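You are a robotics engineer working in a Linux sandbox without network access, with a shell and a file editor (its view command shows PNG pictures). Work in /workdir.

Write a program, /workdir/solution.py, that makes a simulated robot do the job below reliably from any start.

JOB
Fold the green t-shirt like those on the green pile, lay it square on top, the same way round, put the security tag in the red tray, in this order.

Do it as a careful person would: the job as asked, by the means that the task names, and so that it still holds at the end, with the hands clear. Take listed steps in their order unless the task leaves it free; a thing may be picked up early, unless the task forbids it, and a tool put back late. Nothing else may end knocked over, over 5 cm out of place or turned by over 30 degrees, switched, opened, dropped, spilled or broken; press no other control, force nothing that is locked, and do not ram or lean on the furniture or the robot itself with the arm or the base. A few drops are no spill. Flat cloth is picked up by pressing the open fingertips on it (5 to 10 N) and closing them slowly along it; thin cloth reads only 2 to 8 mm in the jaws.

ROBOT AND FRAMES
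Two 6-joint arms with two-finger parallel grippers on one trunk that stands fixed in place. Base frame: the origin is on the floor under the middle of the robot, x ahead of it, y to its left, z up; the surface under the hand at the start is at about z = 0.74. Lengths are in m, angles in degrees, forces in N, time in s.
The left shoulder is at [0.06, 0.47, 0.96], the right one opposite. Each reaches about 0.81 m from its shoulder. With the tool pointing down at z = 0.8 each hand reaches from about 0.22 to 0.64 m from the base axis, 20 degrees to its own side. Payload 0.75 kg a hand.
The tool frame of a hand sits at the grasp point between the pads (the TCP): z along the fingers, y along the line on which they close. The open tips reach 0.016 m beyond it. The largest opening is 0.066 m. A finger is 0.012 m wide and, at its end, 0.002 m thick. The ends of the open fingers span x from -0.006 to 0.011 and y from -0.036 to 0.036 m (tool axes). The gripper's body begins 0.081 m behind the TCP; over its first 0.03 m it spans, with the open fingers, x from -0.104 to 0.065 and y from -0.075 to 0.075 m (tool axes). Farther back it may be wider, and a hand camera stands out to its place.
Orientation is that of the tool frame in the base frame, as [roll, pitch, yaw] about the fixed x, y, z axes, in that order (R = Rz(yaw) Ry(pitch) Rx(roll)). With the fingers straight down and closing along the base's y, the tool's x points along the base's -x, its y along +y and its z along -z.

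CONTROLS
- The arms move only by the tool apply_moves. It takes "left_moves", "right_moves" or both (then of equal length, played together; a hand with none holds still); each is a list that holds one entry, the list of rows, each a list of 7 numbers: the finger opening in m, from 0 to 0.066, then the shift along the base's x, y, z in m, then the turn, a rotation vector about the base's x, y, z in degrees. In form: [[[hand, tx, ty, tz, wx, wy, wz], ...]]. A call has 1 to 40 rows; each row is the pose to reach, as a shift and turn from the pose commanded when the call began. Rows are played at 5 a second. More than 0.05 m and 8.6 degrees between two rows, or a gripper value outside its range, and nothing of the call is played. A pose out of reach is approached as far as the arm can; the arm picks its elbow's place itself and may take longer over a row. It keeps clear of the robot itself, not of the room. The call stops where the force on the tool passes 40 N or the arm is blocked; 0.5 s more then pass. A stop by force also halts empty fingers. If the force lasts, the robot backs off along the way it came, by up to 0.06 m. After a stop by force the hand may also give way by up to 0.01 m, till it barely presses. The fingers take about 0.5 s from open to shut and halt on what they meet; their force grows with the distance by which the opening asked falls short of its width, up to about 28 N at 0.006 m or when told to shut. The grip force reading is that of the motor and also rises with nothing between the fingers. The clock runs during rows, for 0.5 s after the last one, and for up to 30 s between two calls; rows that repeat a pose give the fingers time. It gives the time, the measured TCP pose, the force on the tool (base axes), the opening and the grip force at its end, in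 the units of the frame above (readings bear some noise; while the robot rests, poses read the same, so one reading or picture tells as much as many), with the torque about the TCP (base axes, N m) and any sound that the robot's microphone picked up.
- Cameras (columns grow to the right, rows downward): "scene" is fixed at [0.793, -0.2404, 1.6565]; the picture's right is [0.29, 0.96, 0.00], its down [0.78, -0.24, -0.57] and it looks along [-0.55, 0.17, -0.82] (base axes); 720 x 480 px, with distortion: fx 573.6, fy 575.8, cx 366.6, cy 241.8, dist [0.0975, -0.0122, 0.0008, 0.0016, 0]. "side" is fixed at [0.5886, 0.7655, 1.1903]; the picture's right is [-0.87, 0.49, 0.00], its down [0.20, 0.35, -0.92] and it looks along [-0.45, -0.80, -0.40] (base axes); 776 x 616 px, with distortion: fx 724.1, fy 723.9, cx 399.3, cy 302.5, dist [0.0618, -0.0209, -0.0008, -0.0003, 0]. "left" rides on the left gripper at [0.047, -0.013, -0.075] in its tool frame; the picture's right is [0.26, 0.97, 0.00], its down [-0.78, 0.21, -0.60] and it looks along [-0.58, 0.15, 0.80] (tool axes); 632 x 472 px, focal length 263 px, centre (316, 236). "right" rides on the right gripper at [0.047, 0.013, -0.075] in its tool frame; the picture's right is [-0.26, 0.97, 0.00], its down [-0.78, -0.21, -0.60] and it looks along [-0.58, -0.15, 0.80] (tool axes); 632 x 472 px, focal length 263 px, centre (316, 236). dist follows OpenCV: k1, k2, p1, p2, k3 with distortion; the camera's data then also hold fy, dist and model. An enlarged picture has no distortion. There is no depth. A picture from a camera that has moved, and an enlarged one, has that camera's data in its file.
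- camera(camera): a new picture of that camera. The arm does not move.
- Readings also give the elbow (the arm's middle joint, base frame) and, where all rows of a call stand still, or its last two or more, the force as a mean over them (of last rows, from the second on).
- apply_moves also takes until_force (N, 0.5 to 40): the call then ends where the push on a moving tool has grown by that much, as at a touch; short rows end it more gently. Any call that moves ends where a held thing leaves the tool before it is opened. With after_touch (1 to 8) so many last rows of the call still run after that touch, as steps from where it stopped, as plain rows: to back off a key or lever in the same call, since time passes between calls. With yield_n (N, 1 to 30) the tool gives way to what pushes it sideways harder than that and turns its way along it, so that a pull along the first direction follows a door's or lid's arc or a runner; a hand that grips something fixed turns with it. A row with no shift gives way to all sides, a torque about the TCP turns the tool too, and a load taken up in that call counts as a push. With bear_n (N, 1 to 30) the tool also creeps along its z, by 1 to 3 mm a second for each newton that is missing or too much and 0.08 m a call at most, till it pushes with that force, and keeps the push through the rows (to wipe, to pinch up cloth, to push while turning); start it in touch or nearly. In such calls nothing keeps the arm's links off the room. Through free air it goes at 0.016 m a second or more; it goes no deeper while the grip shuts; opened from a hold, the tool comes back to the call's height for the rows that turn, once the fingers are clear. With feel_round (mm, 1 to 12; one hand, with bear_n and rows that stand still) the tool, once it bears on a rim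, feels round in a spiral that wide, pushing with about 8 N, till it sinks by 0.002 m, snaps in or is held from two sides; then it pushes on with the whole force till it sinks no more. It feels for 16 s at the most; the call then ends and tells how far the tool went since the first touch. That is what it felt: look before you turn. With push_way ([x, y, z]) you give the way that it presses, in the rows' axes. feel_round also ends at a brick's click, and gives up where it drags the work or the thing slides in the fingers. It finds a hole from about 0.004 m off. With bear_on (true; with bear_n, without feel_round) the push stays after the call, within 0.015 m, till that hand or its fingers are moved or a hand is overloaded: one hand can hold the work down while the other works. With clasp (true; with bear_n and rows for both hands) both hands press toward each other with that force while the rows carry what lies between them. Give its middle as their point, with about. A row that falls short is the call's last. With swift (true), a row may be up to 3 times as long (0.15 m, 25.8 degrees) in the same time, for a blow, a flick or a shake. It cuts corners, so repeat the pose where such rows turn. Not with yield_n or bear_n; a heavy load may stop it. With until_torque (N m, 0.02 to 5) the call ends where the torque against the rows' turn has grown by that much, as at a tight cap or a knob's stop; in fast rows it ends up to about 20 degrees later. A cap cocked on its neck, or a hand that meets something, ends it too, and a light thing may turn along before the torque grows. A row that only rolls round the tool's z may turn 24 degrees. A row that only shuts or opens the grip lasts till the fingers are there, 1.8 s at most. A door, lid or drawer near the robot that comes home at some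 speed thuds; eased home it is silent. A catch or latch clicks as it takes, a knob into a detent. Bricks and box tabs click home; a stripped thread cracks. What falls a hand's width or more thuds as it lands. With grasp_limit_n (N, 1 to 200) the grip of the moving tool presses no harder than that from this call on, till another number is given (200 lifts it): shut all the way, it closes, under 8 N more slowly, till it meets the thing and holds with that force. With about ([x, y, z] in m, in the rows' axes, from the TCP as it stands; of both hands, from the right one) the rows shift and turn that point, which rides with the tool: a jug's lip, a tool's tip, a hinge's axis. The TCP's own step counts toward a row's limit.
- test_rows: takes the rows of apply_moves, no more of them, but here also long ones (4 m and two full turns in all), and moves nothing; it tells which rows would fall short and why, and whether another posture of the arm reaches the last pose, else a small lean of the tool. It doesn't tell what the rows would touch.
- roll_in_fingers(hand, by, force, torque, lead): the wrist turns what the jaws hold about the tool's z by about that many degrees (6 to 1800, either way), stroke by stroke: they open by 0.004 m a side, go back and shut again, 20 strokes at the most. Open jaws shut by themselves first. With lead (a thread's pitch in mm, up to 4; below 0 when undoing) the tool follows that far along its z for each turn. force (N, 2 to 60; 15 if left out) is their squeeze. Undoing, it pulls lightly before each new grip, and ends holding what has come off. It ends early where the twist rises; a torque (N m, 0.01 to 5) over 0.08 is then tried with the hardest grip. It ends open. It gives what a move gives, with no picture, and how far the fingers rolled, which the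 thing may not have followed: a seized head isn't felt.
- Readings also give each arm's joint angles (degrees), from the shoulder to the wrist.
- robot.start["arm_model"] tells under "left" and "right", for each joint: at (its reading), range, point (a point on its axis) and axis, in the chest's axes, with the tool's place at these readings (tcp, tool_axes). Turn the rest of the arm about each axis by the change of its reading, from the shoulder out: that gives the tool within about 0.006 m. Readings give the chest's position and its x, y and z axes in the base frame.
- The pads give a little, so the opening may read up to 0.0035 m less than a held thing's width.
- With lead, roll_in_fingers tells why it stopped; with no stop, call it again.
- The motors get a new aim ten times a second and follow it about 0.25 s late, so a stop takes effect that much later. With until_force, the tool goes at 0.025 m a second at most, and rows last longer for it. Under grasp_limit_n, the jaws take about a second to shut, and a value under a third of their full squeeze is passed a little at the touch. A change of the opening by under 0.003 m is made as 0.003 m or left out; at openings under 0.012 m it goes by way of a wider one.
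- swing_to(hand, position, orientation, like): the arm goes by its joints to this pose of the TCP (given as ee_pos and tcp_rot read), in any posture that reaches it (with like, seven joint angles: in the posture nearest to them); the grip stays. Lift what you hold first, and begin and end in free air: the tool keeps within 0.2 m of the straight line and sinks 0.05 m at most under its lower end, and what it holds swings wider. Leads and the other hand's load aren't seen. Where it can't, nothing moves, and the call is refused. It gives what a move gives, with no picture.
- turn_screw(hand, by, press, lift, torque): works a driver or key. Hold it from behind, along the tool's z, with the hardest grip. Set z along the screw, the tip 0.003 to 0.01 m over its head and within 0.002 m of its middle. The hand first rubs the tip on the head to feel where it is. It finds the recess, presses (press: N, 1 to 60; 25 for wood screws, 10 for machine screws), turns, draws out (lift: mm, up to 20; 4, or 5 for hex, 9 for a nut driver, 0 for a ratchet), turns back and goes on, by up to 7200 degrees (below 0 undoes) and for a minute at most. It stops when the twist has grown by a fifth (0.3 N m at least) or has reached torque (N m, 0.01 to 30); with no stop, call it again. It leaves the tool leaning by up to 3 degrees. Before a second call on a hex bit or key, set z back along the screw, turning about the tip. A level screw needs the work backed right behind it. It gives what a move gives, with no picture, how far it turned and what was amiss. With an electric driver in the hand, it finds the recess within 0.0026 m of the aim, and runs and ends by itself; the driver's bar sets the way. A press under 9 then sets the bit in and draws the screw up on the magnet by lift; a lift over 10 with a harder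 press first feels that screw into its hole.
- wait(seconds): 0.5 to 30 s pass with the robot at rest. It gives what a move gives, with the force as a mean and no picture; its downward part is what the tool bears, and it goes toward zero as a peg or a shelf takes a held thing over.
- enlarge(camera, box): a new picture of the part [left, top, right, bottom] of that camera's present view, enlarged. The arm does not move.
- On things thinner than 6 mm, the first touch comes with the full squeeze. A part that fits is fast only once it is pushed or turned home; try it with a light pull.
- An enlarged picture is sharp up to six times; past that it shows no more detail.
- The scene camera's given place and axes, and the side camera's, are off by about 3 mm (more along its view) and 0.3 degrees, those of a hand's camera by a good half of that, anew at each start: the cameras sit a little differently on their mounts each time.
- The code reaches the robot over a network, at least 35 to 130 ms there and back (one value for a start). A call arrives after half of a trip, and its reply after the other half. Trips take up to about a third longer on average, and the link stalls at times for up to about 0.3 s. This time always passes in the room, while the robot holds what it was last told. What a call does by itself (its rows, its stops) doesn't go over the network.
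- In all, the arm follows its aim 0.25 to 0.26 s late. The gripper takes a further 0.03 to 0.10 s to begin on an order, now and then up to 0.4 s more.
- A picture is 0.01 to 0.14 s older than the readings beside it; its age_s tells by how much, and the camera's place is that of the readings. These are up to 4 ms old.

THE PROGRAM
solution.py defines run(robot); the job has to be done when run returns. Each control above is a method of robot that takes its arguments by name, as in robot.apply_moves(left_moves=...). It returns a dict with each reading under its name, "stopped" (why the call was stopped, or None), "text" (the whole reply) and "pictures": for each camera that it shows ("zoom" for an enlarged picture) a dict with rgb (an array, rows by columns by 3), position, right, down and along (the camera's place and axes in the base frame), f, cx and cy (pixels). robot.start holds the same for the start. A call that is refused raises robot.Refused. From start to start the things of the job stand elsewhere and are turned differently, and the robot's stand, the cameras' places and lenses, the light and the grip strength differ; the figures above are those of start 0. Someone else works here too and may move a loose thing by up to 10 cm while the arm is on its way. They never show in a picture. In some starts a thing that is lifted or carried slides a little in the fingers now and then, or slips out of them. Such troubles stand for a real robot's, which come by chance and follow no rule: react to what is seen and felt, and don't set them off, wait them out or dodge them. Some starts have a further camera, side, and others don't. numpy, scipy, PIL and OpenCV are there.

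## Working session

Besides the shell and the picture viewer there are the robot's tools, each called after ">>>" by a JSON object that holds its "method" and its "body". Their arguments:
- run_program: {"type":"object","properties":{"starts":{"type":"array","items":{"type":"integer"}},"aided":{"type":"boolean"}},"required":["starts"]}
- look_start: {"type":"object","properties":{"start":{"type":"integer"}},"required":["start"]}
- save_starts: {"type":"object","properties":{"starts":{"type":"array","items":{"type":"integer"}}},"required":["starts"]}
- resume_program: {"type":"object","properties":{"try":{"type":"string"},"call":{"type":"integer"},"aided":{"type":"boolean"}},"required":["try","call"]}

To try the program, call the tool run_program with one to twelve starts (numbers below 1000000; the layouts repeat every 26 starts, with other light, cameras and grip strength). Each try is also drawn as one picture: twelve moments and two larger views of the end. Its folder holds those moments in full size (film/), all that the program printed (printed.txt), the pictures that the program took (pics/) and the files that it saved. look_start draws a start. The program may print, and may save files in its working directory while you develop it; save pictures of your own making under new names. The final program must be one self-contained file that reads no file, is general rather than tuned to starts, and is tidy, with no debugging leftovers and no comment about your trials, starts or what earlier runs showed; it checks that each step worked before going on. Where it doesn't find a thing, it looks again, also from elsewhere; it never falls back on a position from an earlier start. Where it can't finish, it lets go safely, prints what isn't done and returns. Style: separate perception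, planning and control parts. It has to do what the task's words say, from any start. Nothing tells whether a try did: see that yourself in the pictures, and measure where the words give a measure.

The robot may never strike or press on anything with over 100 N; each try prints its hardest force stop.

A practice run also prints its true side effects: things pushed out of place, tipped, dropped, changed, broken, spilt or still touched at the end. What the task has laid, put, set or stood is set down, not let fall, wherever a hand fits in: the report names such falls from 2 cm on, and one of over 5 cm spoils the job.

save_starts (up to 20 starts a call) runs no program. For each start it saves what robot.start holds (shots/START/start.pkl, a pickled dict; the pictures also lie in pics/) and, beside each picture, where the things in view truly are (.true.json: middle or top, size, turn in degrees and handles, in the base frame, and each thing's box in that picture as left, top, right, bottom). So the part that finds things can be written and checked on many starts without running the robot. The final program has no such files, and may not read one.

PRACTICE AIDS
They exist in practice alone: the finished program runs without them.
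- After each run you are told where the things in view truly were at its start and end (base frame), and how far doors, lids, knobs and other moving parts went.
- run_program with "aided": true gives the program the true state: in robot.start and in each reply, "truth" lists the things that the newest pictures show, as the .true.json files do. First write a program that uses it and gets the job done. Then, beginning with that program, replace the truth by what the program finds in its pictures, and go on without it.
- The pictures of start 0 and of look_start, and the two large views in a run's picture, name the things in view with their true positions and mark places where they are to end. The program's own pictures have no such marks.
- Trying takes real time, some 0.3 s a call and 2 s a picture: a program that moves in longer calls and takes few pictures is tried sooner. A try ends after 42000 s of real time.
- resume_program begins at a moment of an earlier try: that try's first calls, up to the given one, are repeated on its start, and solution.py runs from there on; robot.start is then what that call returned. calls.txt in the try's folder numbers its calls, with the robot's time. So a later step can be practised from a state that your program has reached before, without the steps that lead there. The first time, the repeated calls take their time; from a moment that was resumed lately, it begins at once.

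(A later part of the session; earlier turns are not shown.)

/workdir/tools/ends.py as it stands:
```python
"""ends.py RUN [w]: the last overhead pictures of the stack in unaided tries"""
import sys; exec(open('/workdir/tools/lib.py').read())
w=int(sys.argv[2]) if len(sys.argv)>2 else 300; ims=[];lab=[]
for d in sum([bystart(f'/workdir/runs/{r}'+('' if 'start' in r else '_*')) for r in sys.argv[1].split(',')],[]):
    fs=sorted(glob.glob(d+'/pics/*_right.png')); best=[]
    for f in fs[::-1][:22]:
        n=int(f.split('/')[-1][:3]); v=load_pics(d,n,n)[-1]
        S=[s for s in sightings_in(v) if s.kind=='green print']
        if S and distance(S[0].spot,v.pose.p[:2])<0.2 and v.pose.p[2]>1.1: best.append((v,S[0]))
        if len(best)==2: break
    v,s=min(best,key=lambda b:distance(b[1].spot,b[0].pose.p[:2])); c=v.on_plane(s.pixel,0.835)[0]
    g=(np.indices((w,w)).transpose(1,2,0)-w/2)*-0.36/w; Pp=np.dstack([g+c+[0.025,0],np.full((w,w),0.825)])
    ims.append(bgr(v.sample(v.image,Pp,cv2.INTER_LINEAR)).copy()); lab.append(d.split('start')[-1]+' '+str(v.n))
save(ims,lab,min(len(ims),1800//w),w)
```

>>> {"method": "run_program", "body": {"starts": [336,337,338,339,340,341,342,343,344,346,349,350]}}

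```text
start 336: the program ran to its end; ended at 493 s after 325 calls; force stops 0; side effects: none; picture: runs/043_start336/film.png
truly, at the start (base frame, m): green t-shirt middle [0.452, 0.067, 0.768], its own corners (two of the hem, then the upper outer ends) [[0.49, -0.001, 0.742], [0.412, 0.055, 0.741], [0.528, 0.111, 0.741], [0.502, 0.073, 0.777]], the middle of its top edge [0.494, 0.083, 0.769], 22% lying open; security tag middle [0.258, -0.436, 0.751], turned -49.0 degrees; red tray top [0.371, 0.301, 0.744], turned 87.0 degrees; folded green t-shirt middle [0.452, -0.36, 0.792], turned -61.0 degrees; folded green t-shirt middle [0.458, -0.369, 0.771], turned -60.0 degrees; red tray middle [0.371, 0.301, 0.755], turned -93.0 degrees; folded green t-shirt middle [0.46, -0.361, 0.75], turned -63.0 degrees
truly, at the end (base frame, m): green t-shirt middle [0.436, -0.362, 0.816], its own corners (two of the hem, then the upper outer ends) [[0.501, -0.281, 0.806], [0.516, -0.395, 0.813], [0.501, -0.346, 0.829], [0.473, -0.321, 0.82]], the middle of its top edge [0.543, -0.299, 0.798], 30% lying open; security tag middle [0.378, 0.301, 0.755], turned 26.0 degrees; red tray top [0.38, 0.3, 0.744], turned 87.0 degrees; folded green t-shirt middle [0.44, -0.358, 0.792], turned -66.0 degrees; folded green t-shirt middle [0.448, -0.362, 0.771], turned -64.0 degrees; red tray middle [0.38, 0.3, 0.755], turned -93.0 degrees; folded green t-shirt middle [0.451, -0.354, 0.75], turned -66.0 degrees

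start 337: the program ran to its end; ended at 555 s after 350 calls; force stops 0; side effects: none; picture: runs/043_start337/film.png
truly, at the start (base frame, m): green t-shirt middle [0.445, 0.061, 0.768], its own corners (two of the hem, then the upper outer ends) [[0.504, 0.011, 0.742], [0.411, 0.036, 0.741], [0.5, 0.129, 0.741], [0.489, 0.084, 0.776]], the middle of its top edge [0.478, 0.091, 0.769], 22% lying open; security tag middle [0.318, -0.341, 0.751], turned 46.0 degrees; red tray top [0.385, 0.256, 0.744], turned 126.0 degrees; red tray middle [0.385, 0.256, 0.755], turned -54.0 degrees; folded green t-shirt middle [0.524, -0.429, 0.792], turned -118.0 degrees; folded green t-shirt middle [0.522, -0.432, 0.771], turned -116.0 degrees
truly, at the end (base frame, m): green t-shirt middle [0.501, -0.415, 0.815], its own corners (two of the hem, then the upper outer ends) [[0.554, -0.402, 0.818], [0.554, -0.493, 0.807], [0.554, -0.417, 0.821], [0.546, -0.425, 0.819]], the middle of its top edge [0.609, -0.482, 0.804], 30% lying open; security tag middle [0.386, 0.258, 0.755], turned 48.0 degrees; red tray top [0.389, 0.256, 0.744], turned 126.0 degrees; folded green t-shirt middle [0.514, -0.425, 0.792], turned -120.0 degrees; folded green t-shirt middle [0.517, -0.419, 0.771], turned -116.0 degrees; red tray middle [0.389, 0.256, 0.755], turned -54.0 degrees; folded green t-shirt middle [0.522, -0.414, 0.75], turned -118.0 degrees

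start 338: the program ran to its end; ended at 551 s after 355 calls; force stops 0; side effects: none; picture: runs/043_start338/film.png
truly, at the start (base frame, m): green t-shirt middle [0.485, 0.009, 0.768], its own corners (two of the hem, then the upper outer ends) [[0.538, -0.048, 0.742], [0.448, -0.013, 0.741], [0.547, 0.069, 0.741], [0.531, 0.026, 0.777]], the middle of its top edge [0.521, 0.034, 0.769], 22% lying open; security tag middle [0.309, -0.449, 0.751], turned 12.0 degrees; red tray top [0.339, 0.314, 0.744], turned 105.0 degrees; red tray middle [0.339, 0.314, 0.755], turned -75.0 degrees; folded green t-shirt middle [0.516, -0.397, 0.792], turned -78.0 degrees
truly, at the end (base frame, m): green t-shirt middle [0.489, -0.396, 0.816], its own corners (two of the hem, then the upper outer ends) [[0.563, -0.334, 0.81], [0.558, -0.447, 0.807], [0.53, -0.368, 0.812], [0.518, -0.42, 0.808]], the middle of its top edge [0.613, -0.37, 0.802], 30% lying open; security tag middle [0.335, 0.315, 0.755], turned 28.0 degrees; red tray top [0.338, 0.314, 0.744], turned 105.0 degrees; folded green t-shirt middle [0.498, -0.401, 0.792], turned -81.0 degrees; red tray middle [0.338, 0.314, 0.755], turned -75.0 degrees; folded green t-shirt middle [0.504, -0.397, 0.771], turned -79.0 degrees; folded green t-shirt middle [0.508, -0.39, 0.75], turned -81.0 degrees

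start 339: the program ran to its end; ended at 579 s after 374 calls; force stops 0; side effects: none; picture: runs/043_start339/film.png
truly, at the start (base frame, m): green t-shirt middle [0.404, 0.125, 0.768], its own corners (two of the hem, then the upper outer ends) [[0.428, 0.051, 0.742], [0.361, 0.121, 0.741], [0.486, 0.154, 0.741], [0.453, 0.122, 0.776]], the middle of its top edge [0.447, 0.133, 0.769], 22% lying open; security tag middle [0.366, -0.263, 0.751], turned 178.0 degrees; red tray top [0.413, 0.339, 0.744], turned 103.0 degrees; red tray middle [0.413, 0.339, 0.755], turned -77.0 degrees; folded green t-shirt middle [0.603, -0.305, 0.792], turned -116.0 degrees; folded green t-shirt middle [0.601, -0.309, 0.771], turned -115.0 degrees; folded green t-shirt middle [0.608, -0.305, 0.75], turned -118.0 degrees
truly, at the end (base frame, m): green t-shirt middle [0.594, -0.294, 0.816], its own corners (two of the hem, then the upper outer ends) [[0.668, -0.283, 0.811], [0.613, -0.385, 0.811], [0.642, -0.31, 0.806], [0.679, -0.277, 0.814]], the middle of its top edge [0.702, -0.358, 0.792], 31% lying open; security tag middle [0.417, 0.336, 0.755], turned 178.0 degrees; red tray top [0.417, 0.34, 0.744], turned 103.0 degrees; red tray middle [0.417, 0.34, 0.755], turned -77.0 degrees; folded green t-shirt middle [0.595, -0.303, 0.792], turned -118.0 degrees; folded green t-shirt middle [0.594, -0.303, 0.771], turned -115.0 degrees; folded green t-shirt middle [0.597, -0.298, 0.75], turned -116.0 degrees

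start 340: the program ran to its end; ended at 639 s after 398 calls; force stops 0; side effects: none; picture: runs/043_start340/film.png
truly, at the start (base frame, m): green t-shirt middle [0.466, -0.165, 0.768], its own corners (two of the hem, then the upper outer ends) [[0.532, -0.205, 0.742], [0.437, -0.196, 0.741], [0.51, -0.089, 0.741], [0.506, -0.135, 0.776]], the middle of its top edge [0.494, -0.13, 0.769], 22% lying open; security tag middle [0.322, -0.432, 0.751], turned 81.0 degrees; red tray top [0.49, 0.141, 0.744], turned 120.0 degrees; red tray middle [0.49, 0.141, 0.755], turned -60.0 degrees; folded green t-shirt middle [0.567, -0.529, 0.792], turned -106.0 degrees
truly, at the end (base frame, m): green t-shirt middle [0.527, -0.507, 0.815], its own corners (two of the hem, then the upper outer ends) [[0.583, -0.501, 0.81], [0.569, -0.573, 0.816], [0.558, -0.531, 0.812], [0.596, -0.492, 0.817]], the middle of its top edge [0.634, -0.584, 0.804], 30% lying open; security tag middle [0.493, 0.14, 0.755], turned 37.0 degrees; red tray top [0.492, 0.141, 0.744], turned 120.0 degrees; folded green t-shirt middle [0.543, -0.523, 0.792], turned -115.0 degrees; folded green t-shirt middle [0.541, -0.524, 0.771], turned -110.0 degrees; folded green t-shirt middle [0.547, -0.517, 0.75], turned -112.0 degrees

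start 341: the program ran to its end; ended at 612 s after 387 calls; force stops 0; side effects: none; picture: runs/043_start341/film.png
truly, at the start (base frame, m): green t-shirt middle [0.411, -0.118, 0.768], its own corners (two of the hem, then the upper outer ends) [[0.479, -0.155, 0.742], [0.383, -0.15, 0.741], [0.453, -0.041, 0.741], [0.45, -0.087, 0.776]], the middle of its top edge [0.438, -0.082, 0.769], 22% lying open; security tag middle [0.325, -0.407, 0.751], turned 148.0 degrees; red tray top [0.354, 0.108, 0.744], turned 69.0 degrees; red tray middle [0.354, 0.108, 0.755], turned -111.0 degrees; folded green t-shirt middle [0.504, -0.589, 0.792], turned -76.0 degrees; folded green t-shirt middle [0.51, -0.592, 0.771], turned -74.0 degrees
truly, at the end (base frame, m): green t-shirt middle [0.47, -0.583, 0.814], its own corners (two of the hem, then the upper outer ends) [[0.519, -0.517, 0.81], [0.569, -0.631, 0.807], [0.498, -0.526, 0.818], [0.487, -0.525, 0.811]], the middle of its top edge [0.603, -0.567, 0.804], 31% lying open; security tag middle [0.357, 0.105, 0.755], turned 147.0 degrees; red tray top [0.357, 0.107, 0.744], turned 69.0 degrees; folded green t-shirt middle [0.49, -0.59, 0.792], turned -78.0 degrees; folded green t-shirt middle [0.497, -0.583, 0.771], turned -76.0 degrees; folded green t-shirt middle [0.5, -0.573, 0.75], turned -78.0 degrees; red tray middle [0.357, 0.107, 0.755], turned -111.0 degrees

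start 342: the program ran to its end; ended at 603 s after 354 calls; force stops 0; side effects: none; picture: runs/043_start342/film.png
truly, at the start (base frame, m): green t-shirt middle [0.431, -0.163, 0.768], its own corners (two of the hem, then the upper outer ends) [[0.469, -0.231, 0.742], [0.391, -0.175, 0.741], [0.507, -0.12, 0.741], [0.481, -0.157, 0.777]], the middle of its top edge [0.473, -0.147, 0.769], 22% lying open; security tag middle [0.274, -0.598, 0.751], turned 174.0 degrees; red tray top [0.476, 0.201, 0.744], turned 64.0 degrees; folded green t-shirt middle [0.489, -0.501, 0.792], turned -76.0 degrees; folded green t-shirt middle [0.495, -0.504, 0.771], turned -75.0 degrees; folded green t-shirt middle [0.499, -0.495, 0.75], turned -77.0 degrees; red tray middle [0.476, 0.201, 0.755], turned -116.0 degrees
truly, at the end (base frame, m): green t-shirt middle [0.456, -0.493, 0.815], its own corners (two of the hem, then the upper outer ends) [[0.51, -0.462, 0.808], [0.481, -0.57, 0.814], [0.537, -0.498, 0.807], [0.523, -0.445, 0.803]], the middle of its top edge [0.593, -0.467, 0.798], 32% lying open; security tag middle [0.473, 0.202, 0.755], turned 174.0 degrees; red tray top [0.472, 0.202, 0.744], turned 64.0 degrees; folded green t-shirt middle [0.477, -0.501, 0.792], turned -82.0 degrees; folded green t-shirt middle [0.485, -0.496, 0.771], turned -80.0 degrees; folded green t-shirt middle [0.489, -0.489, 0.75], turned -82.0 degrees; red tray middle [0.472, 0.202, 0.755], turned -116.0 degrees

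start 343: the program ran to its end; ended at 583 s after 391 calls; force stops 0; side effects: none; picture: runs/043_start343/film.png
truly, at the start (base frame, m): green t-shirt middle [0.514, -0.091, 0.768], its own corners (two of the hem, then the upper outer ends) [[0.576, -0.138, 0.742], [0.482, -0.119, 0.741], [0.565, -0.021, 0.741], [0.557, -0.066, 0.776]], the middle of its top edge [0.545, -0.06, 0.769], 22% lying open; security tag middle [0.303, -0.31, 0.751], turned -161.0 degrees; red tray top [0.417, 0.186, 0.744], turned 83.0 degrees; folded green t-shirt middle [0.561, -0.52, 0.792], turned -102.0 degrees; red tray middle [0.417, 0.186, 0.755], turned -97.0 degrees; folded green t-shirt middle [0.563, -0.534, 0.771], turned -101.0 degrees; folded green t-shirt middle [0.569, -0.527, 0.75], turned -104.0 degrees
truly, at the end (base frame, m): green t-shirt middle [0.544, -0.518, 0.815], its own corners (two of the hem, then the upper outer ends) [[0.644, -0.49, 0.807], [0.584, -0.598, 0.813], [0.578, -0.528, 0.811], [0.608, -0.485, 0.815]], the middle of its top edge [0.657, -0.549, 0.792], 30% lying open; security tag middle [0.423, 0.183, 0.755], turned -162.0 degrees; red tray top [0.423, 0.183, 0.744], turned 83.0 degrees; folded green t-shirt middle [0.542, -0.517, 0.792], turned -102.0 degrees; folded green t-shirt middle [0.542, -0.527, 0.771], turned -101.0 degrees; red tray middle [0.423, 0.183, 0.755], turned -97.0 degrees; folded green t-shirt middle [0.542, -0.52, 0.75], turned -101.0 degrees

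start 344: the program ran to its end; ended at 515 s after 333 calls; force stops 0; side effects: none; picture: runs/043_start344/film.png
truly, at the start (base frame, m): green t-shirt middle [0.47, 0.168, 0.768], its own corners (two of the hem, then the upper outer ends) [[0.502, 0.097, 0.742], [0.428, 0.158, 0.741], [0.548, 0.205, 0.741], [0.52, 0.169, 0.776]], the middle of its top edge [0.512, 0.18, 0.769], 22% lying open; security tag middle [0.277, -0.376, 0.751], turned -47.0 degrees; red tray top [0.494, 0.425, 0.744], turned 79.0 degrees; red tray middle [0.494, 0.425, 0.755], turned -101.0 degrees; folded green t-shirt middle [0.559, -0.206, 0.792], turned -71.0 degrees; folded green t-shirt middle [0.565, -0.213, 0.771], turned -70.0 degrees; folded green t-shirt middle [0.569, -0.203, 0.75], turned -72.0 degrees
truly, at the end (base frame, m): green t-shirt middle [0.533, -0.199, 0.815], its own corners (two of the hem, then the upper outer ends) [[0.581, -0.123, 0.808], [0.609, -0.286, 0.809], [0.583, -0.154, 0.813], [0.575, -0.207, 0.807]], the middle of its top edge [0.658, -0.156, 0.802], 31% lying open; security tag middle [0.49, 0.422, 0.755], turned -43.0 degrees; red tray top [0.494, 0.425, 0.744], turned 79.0 degrees; red tray middle [0.494, 0.425, 0.755], turned -101.0 degrees; folded green t-shirt middle [0.55, -0.207, 0.792], turned -74.0 degrees; folded green t-shirt middle [0.551, -0.207, 0.771], turned -71.0 degrees; folded green t-shirt middle [0.55, -0.199, 0.75], turned -73.0 degrees

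start 346: the program ran to its end; ended at 528 s after 332 calls; force stops 0; side effects: none; picture: runs/043_start346/film.png
truly, at the start (base frame, m): green t-shirt middle [0.489, 0.224, 0.768], its own corners (two of the hem, then the upper outer ends) [[0.527, 0.156, 0.742], [0.449, 0.212, 0.741], [0.565, 0.268, 0.741], [0.539, 0.23, 0.776]], the middle of its top edge [0.531, 0.24, 0.769], 22% lying open; security tag middle [0.478, -0.378, 0.751], turned -50.0 degrees; red tray top [0.498, 0.406, 0.744], turned 112.0 degrees; folded green t-shirt middle [0.531, -0.17, 0.792], turned -99.0 degrees; folded green t-shirt middle [0.533, -0.183, 0.771], turned -98.0 degrees; folded green t-shirt middle [0.539, -0.179, 0.75], turned -100.0 degrees; red tray middle [0.498, 0.406, 0.755], turned -68.0 degrees
truly, at the end (base frame, m): green t-shirt middle [0.518, -0.143, 0.816], its own corners (two of the hem, then the upper outer ends) [[0.612, -0.1, 0.807], [0.553, -0.229, 0.814], [0.561, -0.116, 0.824], [0.575, -0.182, 0.803]], the middle of its top edge [0.643, -0.141, 0.793], 30% lying open; security tag middle [0.492, 0.406, 0.755], turned -4.0 degrees; red tray top [0.495, 0.405, 0.744], turned 112.0 degrees; red tray middle [0.495, 0.405, 0.755], turned -68.0 degrees; folded green t-shirt middle [0.522, -0.148, 0.792], turned -94.0 degrees; folded green t-shirt middle [0.523, -0.157, 0.771], turned -93.0 degrees

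start 349: the program ran to its end; ended at 588 s after 368 calls; force stops 0; side effects: none; picture: runs/043_start349/film.png
truly, at the start (base frame, m): green t-shirt middle [0.515, -0.09, 0.768], its own corners (two of the hem, then the upper outer ends) [[0.562, -0.152, 0.742], [0.476, -0.108, 0.741], [0.584, -0.037, 0.741], [0.563, -0.078, 0.777]], the middle of its top edge [0.554, -0.069, 0.769], 22% lying open; security tag middle [0.329, -0.282, 0.751], turned -108.0 degrees; red tray top [0.39, 0.236, 0.744], turned 113.0 degrees; red tray middle [0.39, 0.236, 0.755], turned -67.0 degrees; folded green t-shirt middle [0.622, -0.377, 0.792], turned -73.0 degrees
truly, at the end (base frame, m): green t-shirt middle [0.585, -0.359, 0.818], its own corners (two of the hem, then the upper outer ends) [[0.622, -0.327, 0.81], [0.611, -0.39, 0.814], [0.62, -0.377, 0.803], [0.648, -0.314, 0.819]], the middle of its top edge [0.721, -0.334, 0.793], 28% lying open; security tag middle [0.391, 0.235, 0.755], turned -104.0 degrees; red tray top [0.394, 0.236, 0.744], turned 112.0 degrees; red tray middle [0.394, 0.236, 0.755], turned -68.0 degrees; folded green t-shirt middle [0.608, -0.373, 0.792], turned -75.0 degrees; folded green t-shirt middle [0.61, -0.372, 0.771], turned -73.0 degrees; folded green t-shirt middle [0.612, -0.364, 0.75], turned -75.0 degrees

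start 350: the program ran to its end; ended at 582 s after 351 calls; force stops 0; side effects: none; picture: runs/043_start350/film.png
truly, at the start (base frame, m): green t-shirt middle [0.549, 0.164, 0.768], its own corners (two of the hem, then the upper outer ends) [[0.62, 0.132, 0.742], [0.524, 0.13, 0.741], [0.584, 0.244, 0.741], [0.586, 0.198, 0.776]], the middle of its top edge [0.573, 0.201, 0.769], 22% lying open; security tag middle [0.458, -0.169, 0.751], turned 28.0 degrees; red tray top [0.464, 0.42, 0.744], turned 76.0 degrees; red tray middle [0.464, 0.42, 0.755], turned -104.0 degrees; folded green t-shirt middle [0.554, -0.339, 0.792], turned -72.0 degrees; folded green t-shirt middle [0.56, -0.345, 0.771], turned -71.0 degrees; folded green t-shirt middle [0.563, -0.335, 0.75], turned -74.0 degrees
truly, at the end (base frame, m): green t-shirt middle [0.537, -0.331, 0.816], its own corners (two of the hem, then the upper outer ends) [[0.607, -0.248, 0.807], [0.618, -0.362, 0.809], [0.559, -0.296, 0.822], [0.566, -0.253, 0.816]], the middle of its top edge [0.657, -0.298, 0.801], 29% lying open; security tag middle [0.462, 0.421, 0.755], turned 13.0 degrees; red tray top [0.461, 0.42, 0.744], turned 76.0 degrees; red tray middle [0.461, 0.42, 0.755], turned -104.0 degrees; folded green t-shirt middle [0.547, -0.34, 0.792], turned -72.0 degrees; folded green t-shirt middle [0.55, -0.341, 0.771], turned -70.0 degrees; folded green t-shirt middle [0.552, -0.332, 0.75], turned -71.0 degrees
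```

```bash
cd /workdir; cp -r src old/src043; cp solution.py old/solution043.py; sed -i "s/and v.pose.p\[2\]>1.1: best/and v.pose.p[2]>1.1 and not glob.glob(d+f'\/pics\/{n-1:03d}_left.png'): best/; s/\[:22\]/[:30]/" tools/ends.py; python3 tools/ends.py 043 300
```

```text
(no output)
```

View /workdir/view/a.png

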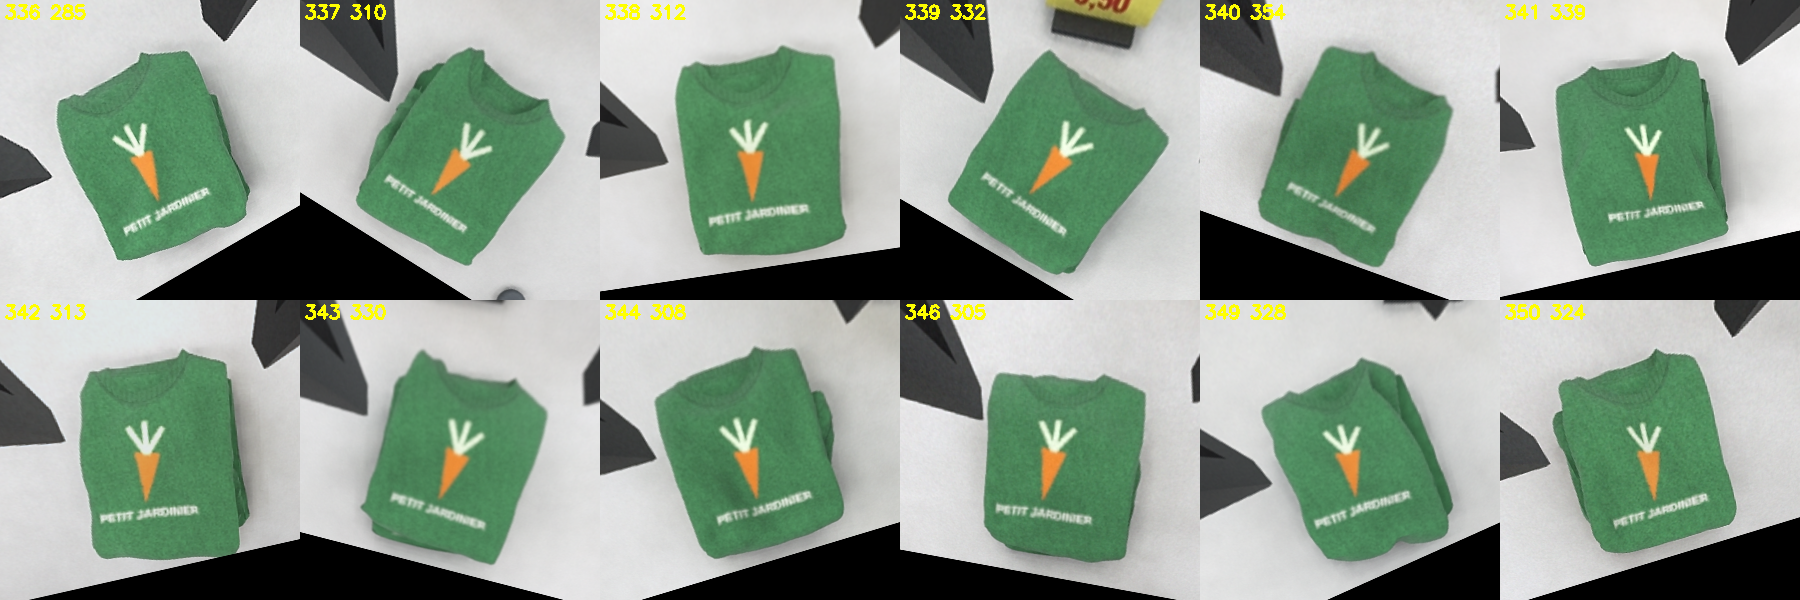

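```bash
cd /workdir && cat tools/truth.py && python3 tools/truth.py <<'E'
336 440 -358 -66 436 -362 501 -281 516 -395 501 -346 473 -321 543 -299
337 514 -425 -120 501 -415 554 -402 554 -493 554 -417 546 -425 609 -482
338 498 -401 -81 489 -396 563 -334 558 -447 530 -368 518 -420 613 -370
339 595 -303 -118 594 -294 668 -283 613 -385 642 -310 679 -277 702 -358
340 543 -523 -115 527 -507 583 -501 569 -573 558 -531 596 -492 634 -584
341 490 -590 -78 470 -583 519 -517 569 -631 498 -526 487 -525 603 -567
342 477 -501 -82 456 -493 510 -462 481 -570 537 -498 523 -445 593 -467
343 542 -517 -102 544 -518 644 -490 584 -598 578 -528 608 -485 657 -549
344 550 -207 -74 533 -199 581 -123 609 -286 583 -154 575 -207 658 -156
346 522 -148 -94 518 -143 612 -100 553 -229 561 -116 575 -182 643 -141
349 608 -373 -75 585 -359 622 -327 611 -390 620 -377 648 -314 721 -334
350 547 -340 -72 537 -331 607 -248 618 -362 559 -296 566 -253 657 -298
E
ls; ls tools; ls -d */043* 2>/dev/null | head -20
```

```text
"""truth.py < lines 'start px py yaw | mid | h0 | h1 | s2 | s3 | neck' (mm)"""
import sys,numpy as np
for l in sys.stdin:
    a=l.replace('|',' ').split()
    if not a: continue
    n=np.array(a[1:],float); p=n[:2]; y=np.radians(n[2]+90); R=np.array([[np.cos(y),np.sin(y)],[-np.sin(y),np.cos(y)]])
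    q=[np.round(R@(x-p)).astype(int).tolist() for x in n[3:].reshape(-1,2)]
    print(a[0],'mid',q[0],'hem',*q[1:3],'sleeves',*q[3:5],'neck',q[5])
336 mid [-5, -2] hem [87, 46] [54, -65] sleeves [61, -14] [45, 20] neck [118, 12]
337 mid [-16, 2] hem [23, 40] [69, -39] sleeves [31, 27] [28, 16] neck [111, -2]
338 mid [-8, 6] hem [75, 56] [52, -55] sleeves [37, 28] [17, -22] neck [118, 13]
339 mid [-5, 7] hem [55, 52] [54, -64] sleeves [45, 16] [62, 62] neck [120, 2]
340 mid [-21, 8] hem [27, 37] [45, -34] sleeves [17, -1] [35, 50] neck [108, -17]
341 mid [-18, 11] hem [44, 65] [69, -57] sleeves [21, 61] [11, 64] neck [115, -1]
342 mid [-20, 11] hem [38, 34] [-6, -69] sleeves [60, -5] [53, 49] neck [120, 18]
343 mid [2, -1] hem [94, 48] [58, -70] sleeves [38, -3] [58, 45] neck [119, -7]
344 mid [-14, 12] hem [53, 72] [35, -92] sleeves [46, 42] [24, -7] neck [118, 19]
346 mid [-4, 5] hem [86, 54] [37, -79] sleeves [37, 35] [55, -30] neck [120, 15]
349 mid [-19, 19] hem [25, 41] [-2, -17] sleeves [11, -7] [54, 47] neck [119, 8]
350 mid [-7, 12] hem [85, 69] [61, -43] sleeves [25, 38] [45, 77] neck [118, 6]
dev
old
pics
runs
shots
solution.py
src
start0
tools
trace.txt
view
build.py
bx.sh
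camerr.py
corn.py
ed.py
ends.py
expo.py
first.py
fitcal.py
half.py
hang.py
hempinch.py
hemview.py
hemw.py
judge.py
lastfilm.py
lay.py
layouts.pkl
laystat.py
lib.py
mock.py
mont.py
onpile.py
path.sh
plain.py
pushes.py
pushsim.py
res.py
res_show.py
seq.py
show.py
sides.py
sleeves.py
spreads.py
story.py
tagways.py
tops.py
truth.py
twist.py
twofold.py
unused.py
zs.py
runs/043_start336
runs/043_start337
runs/043_start338
runs/043_start339
runs/043_start340
runs/043_start341
runs/043_start342
runs/043_start343
runs/043_start344
runs/043_start346
runs/043_start349
runs/043_start350
```

```bash
cd /workdir && cat tools/ends.py; cat tools/sides.py; cat tools/lastfilm.py; cat tools/story.py
```

```text
"""ends.py RUN [w]: the last overhead pictures of the stack in unaided tries"""
import sys; exec(open('/workdir/tools/lib.py').read())
w=int(sys.argv[2]) if len(sys.argv)>2 else 300; ims=[];lab=[]
for d in sum([bystart(f'/workdir/runs/{r}'+('' if 'start' in r else '_*')) for r in sys.argv[1].split(',')],[]):
    fs=sorted(glob.glob(d+'/pics/*_right.png')); best=[]
    for f in fs[::-1][:30]:
        n=int(f.split('/')[-1][:3]); v=load_pics(d,n,n)[-1]
        S=[s for s in sightings_in(v) if s.kind=='green print']
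        if S and distance(S[0].spot,v.pose.p[:2])<0.2 and v.pose.p[2]>1.1 and not glob.glob(d+f'/pics/{n-1:03d}_left.png'): best.append((v,S[0]))
        if len(best)==2: break
    v,s=min(best,key=lambda b:distance(b[1].spot,b[0].pose.p[:2])); c=v.on_plane(s.pixel,0.835)[0]
    g=(np.indices((w,w)).transpose(1,2,0)-w/2)*-0.36/w; Pp=np.dstack([g+c+[0.025,0],np.full((w,w),0.825)])
    ims.append(bgr(v.sample(v.image,Pp,cv2.INTER_LINEAR)).copy()); lab.append(d.split('start')[-1]+' '+str(v.n))
save(ims,lab,min(len(ims),1800//w),w)
"""sides.py RUN w k: oblique views of the finished stack"""
import sys; exec(open('/workdir/tools/lib.py').read())
w=int(sys.argv[2]); ims=[];lab=[]
for d in sum([bystart(f'/workdir/runs/{r}'+('' if 'start' in r else '_*')) for r in sys.argv[1].split(',')],[]):
    opts=[]
    for f in sorted(glob.glob(d+'/pics/*t.png'))[-22:]:
        n=int(f.split('/')[-1][:3]); v=load_pics(d,n,n)[0]; B=blobs(closed(v.classes==GREEN,2),1200)
        if not B or B[0][:3].any() or B[0][:,:3].any() or B[0][:,-3:].any(): continue
        px_=np.argwhere(B[0]); c=px_.mean(0); ray=unit(v.rays(c[::-1].copy())[0]); ring=grown(B[0],10)&~grown(B[0],6)
        opts.append((abs(ray[2])+2*(v.image.max(2)[ring]<0.35).mean(),ray[1],f,px_,n))
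    for sgn in (1,-1):
        o=[x for x in opts if x[1]*sgn>0.1]
        if not o: ims.append(np.zeros((w,w,3),np.uint8)); lab.append(''); continue
        _,_,f,px_,n=min(o,key=lambda x:x[0]); c=((px_.min(0)+px_.max(0))//2); r=int(np.ptp(px_,axis=0).max()*0.6); im=cv2.copyMakeBorder(cv2.imread(f),r,r,r,r,0)[c[0]:c[0]+2*r,c[1]:c[1]+2*r]
        ims.append((255*(cv2.resize(im,(w,w),interpolation=cv2.INTER_CUBIC)[::-1,::-1]/255.)**0.7).astype(np.uint8)); lab.append(d.split('start')[-1]+' '+str(n))
save(ims,lab,min(len(ims),1800//w),w)
"""lastfilm.py RUN w: the stack in the last film frame"""
import sys; exec(open('/workdir/tools/lib.py').read())
w=int(sys.argv[2]); ims=[];lab=[]
for d in sum([bystart(f'/workdir/runs/{r}'+('' if 'start' in r else '_*')) for r in sys.argv[1].split(',')],[]):
    im=cv2.imread(sorted(glob.glob(d+'/film/*.png'))[-1]); f=im.astype(float)
    g=(f[...,1]>1.25*f[...,2])&(f[...,1]>1.15*f[...,0])&(f[...,1]>40); B=blobs(closed(g,2),200)[0]; p=np.argwhere(B)
    c=(p.min(0)+p.max(0))//2; r=int(np.ptp(p,axis=0).max()*0.6); cut=cv2.copyMakeBorder(im,r,r,r,r,0)[c[0]:c[0]+2*r,c[1]:c[1]+2*r]
    ims.append(cv2.resize(cut,(w,w),interpolation=cv2.INTER_CUBIC)); lab.append(d.split('start')[-1])
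print(im.shape,r)
save(ims,lab,min(len(ims),1800//w),w)
"""story.py RUN_startS[,..] w count: top views before the lay in unaided tries (uncalibrated single views)"""
import sys; exec(open('/workdir/tools/lib.py').read())
w=int(sys.argv[2]); cnt=int(sys.argv[3]); ims=[];lab=[]
for d in sum([bystart(f'/workdir/runs/{r}'+('' if 'start' in r else '_*')) for r in sys.argv[1].split(',')],[]):
    got=[]
    for f in sorted(glob.glob(d+'/pics/*_left.json')):
        j=json.load(open(f)); n=int(f.split('/')[-1][:3])
        if n>40 and j['position'][2]>1.12 and glob.glob(d+f'/pics/{n+1:03d}_right.png') and (glob.glob(d+f'/pics/{n+4:03d}_right.png') or glob.glob(d+f'/pics/{n+5:03d}_right.png')) and (not got or n-got[-1].n>5):
            v=load_pics(d,n,n)[0]
            sp=v.on_plane(np.argwhere(v.classes[::4,::4]==GREEN)[:,::-1]*4.0,0.745) if (v.classes[::4,::4]==GREEN).any() else np.zeros((0,2))
            if (sp[:,1]>0.03).sum()>150: got.append(v)
    got=([None]*cnt+got)[-cnt:]
    for v in got:
        g=(np.indices((w,w)).transpose(1,2,0)-w/2)*-0.56/w; Pp=np.dstack([g+[0.49,0.05],np.full((w,w),0.745)])
        ims.append(bgr(v.sample(v.image,Pp,cv2.INTER_LINEAR)).copy() if v else np.zeros((w,w,3),np.uint8)); lab.append(d.split('start')[-1]+' '+str(v and v.n))
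save(ims,lab,cnt,w)
```

```bash
cd /workdir && python3 tools/sides.py 043 300 && ls runs/043_start349 runs/043_start349/film && cat runs/043_start349/printed.txt | head
```

```text
runs/043_start349:
calls.txt
film
film.png
pics
printed.txt
solution.py

runs/043_start349/film:
00_0s.png
01_22s.png
02_56s.png
03_79s.png
04_108s.png
05_137s.png
06_190s.png
07_246s.png
08_308s.png
09_390s.png
10_486s.png
11_588s.png
```

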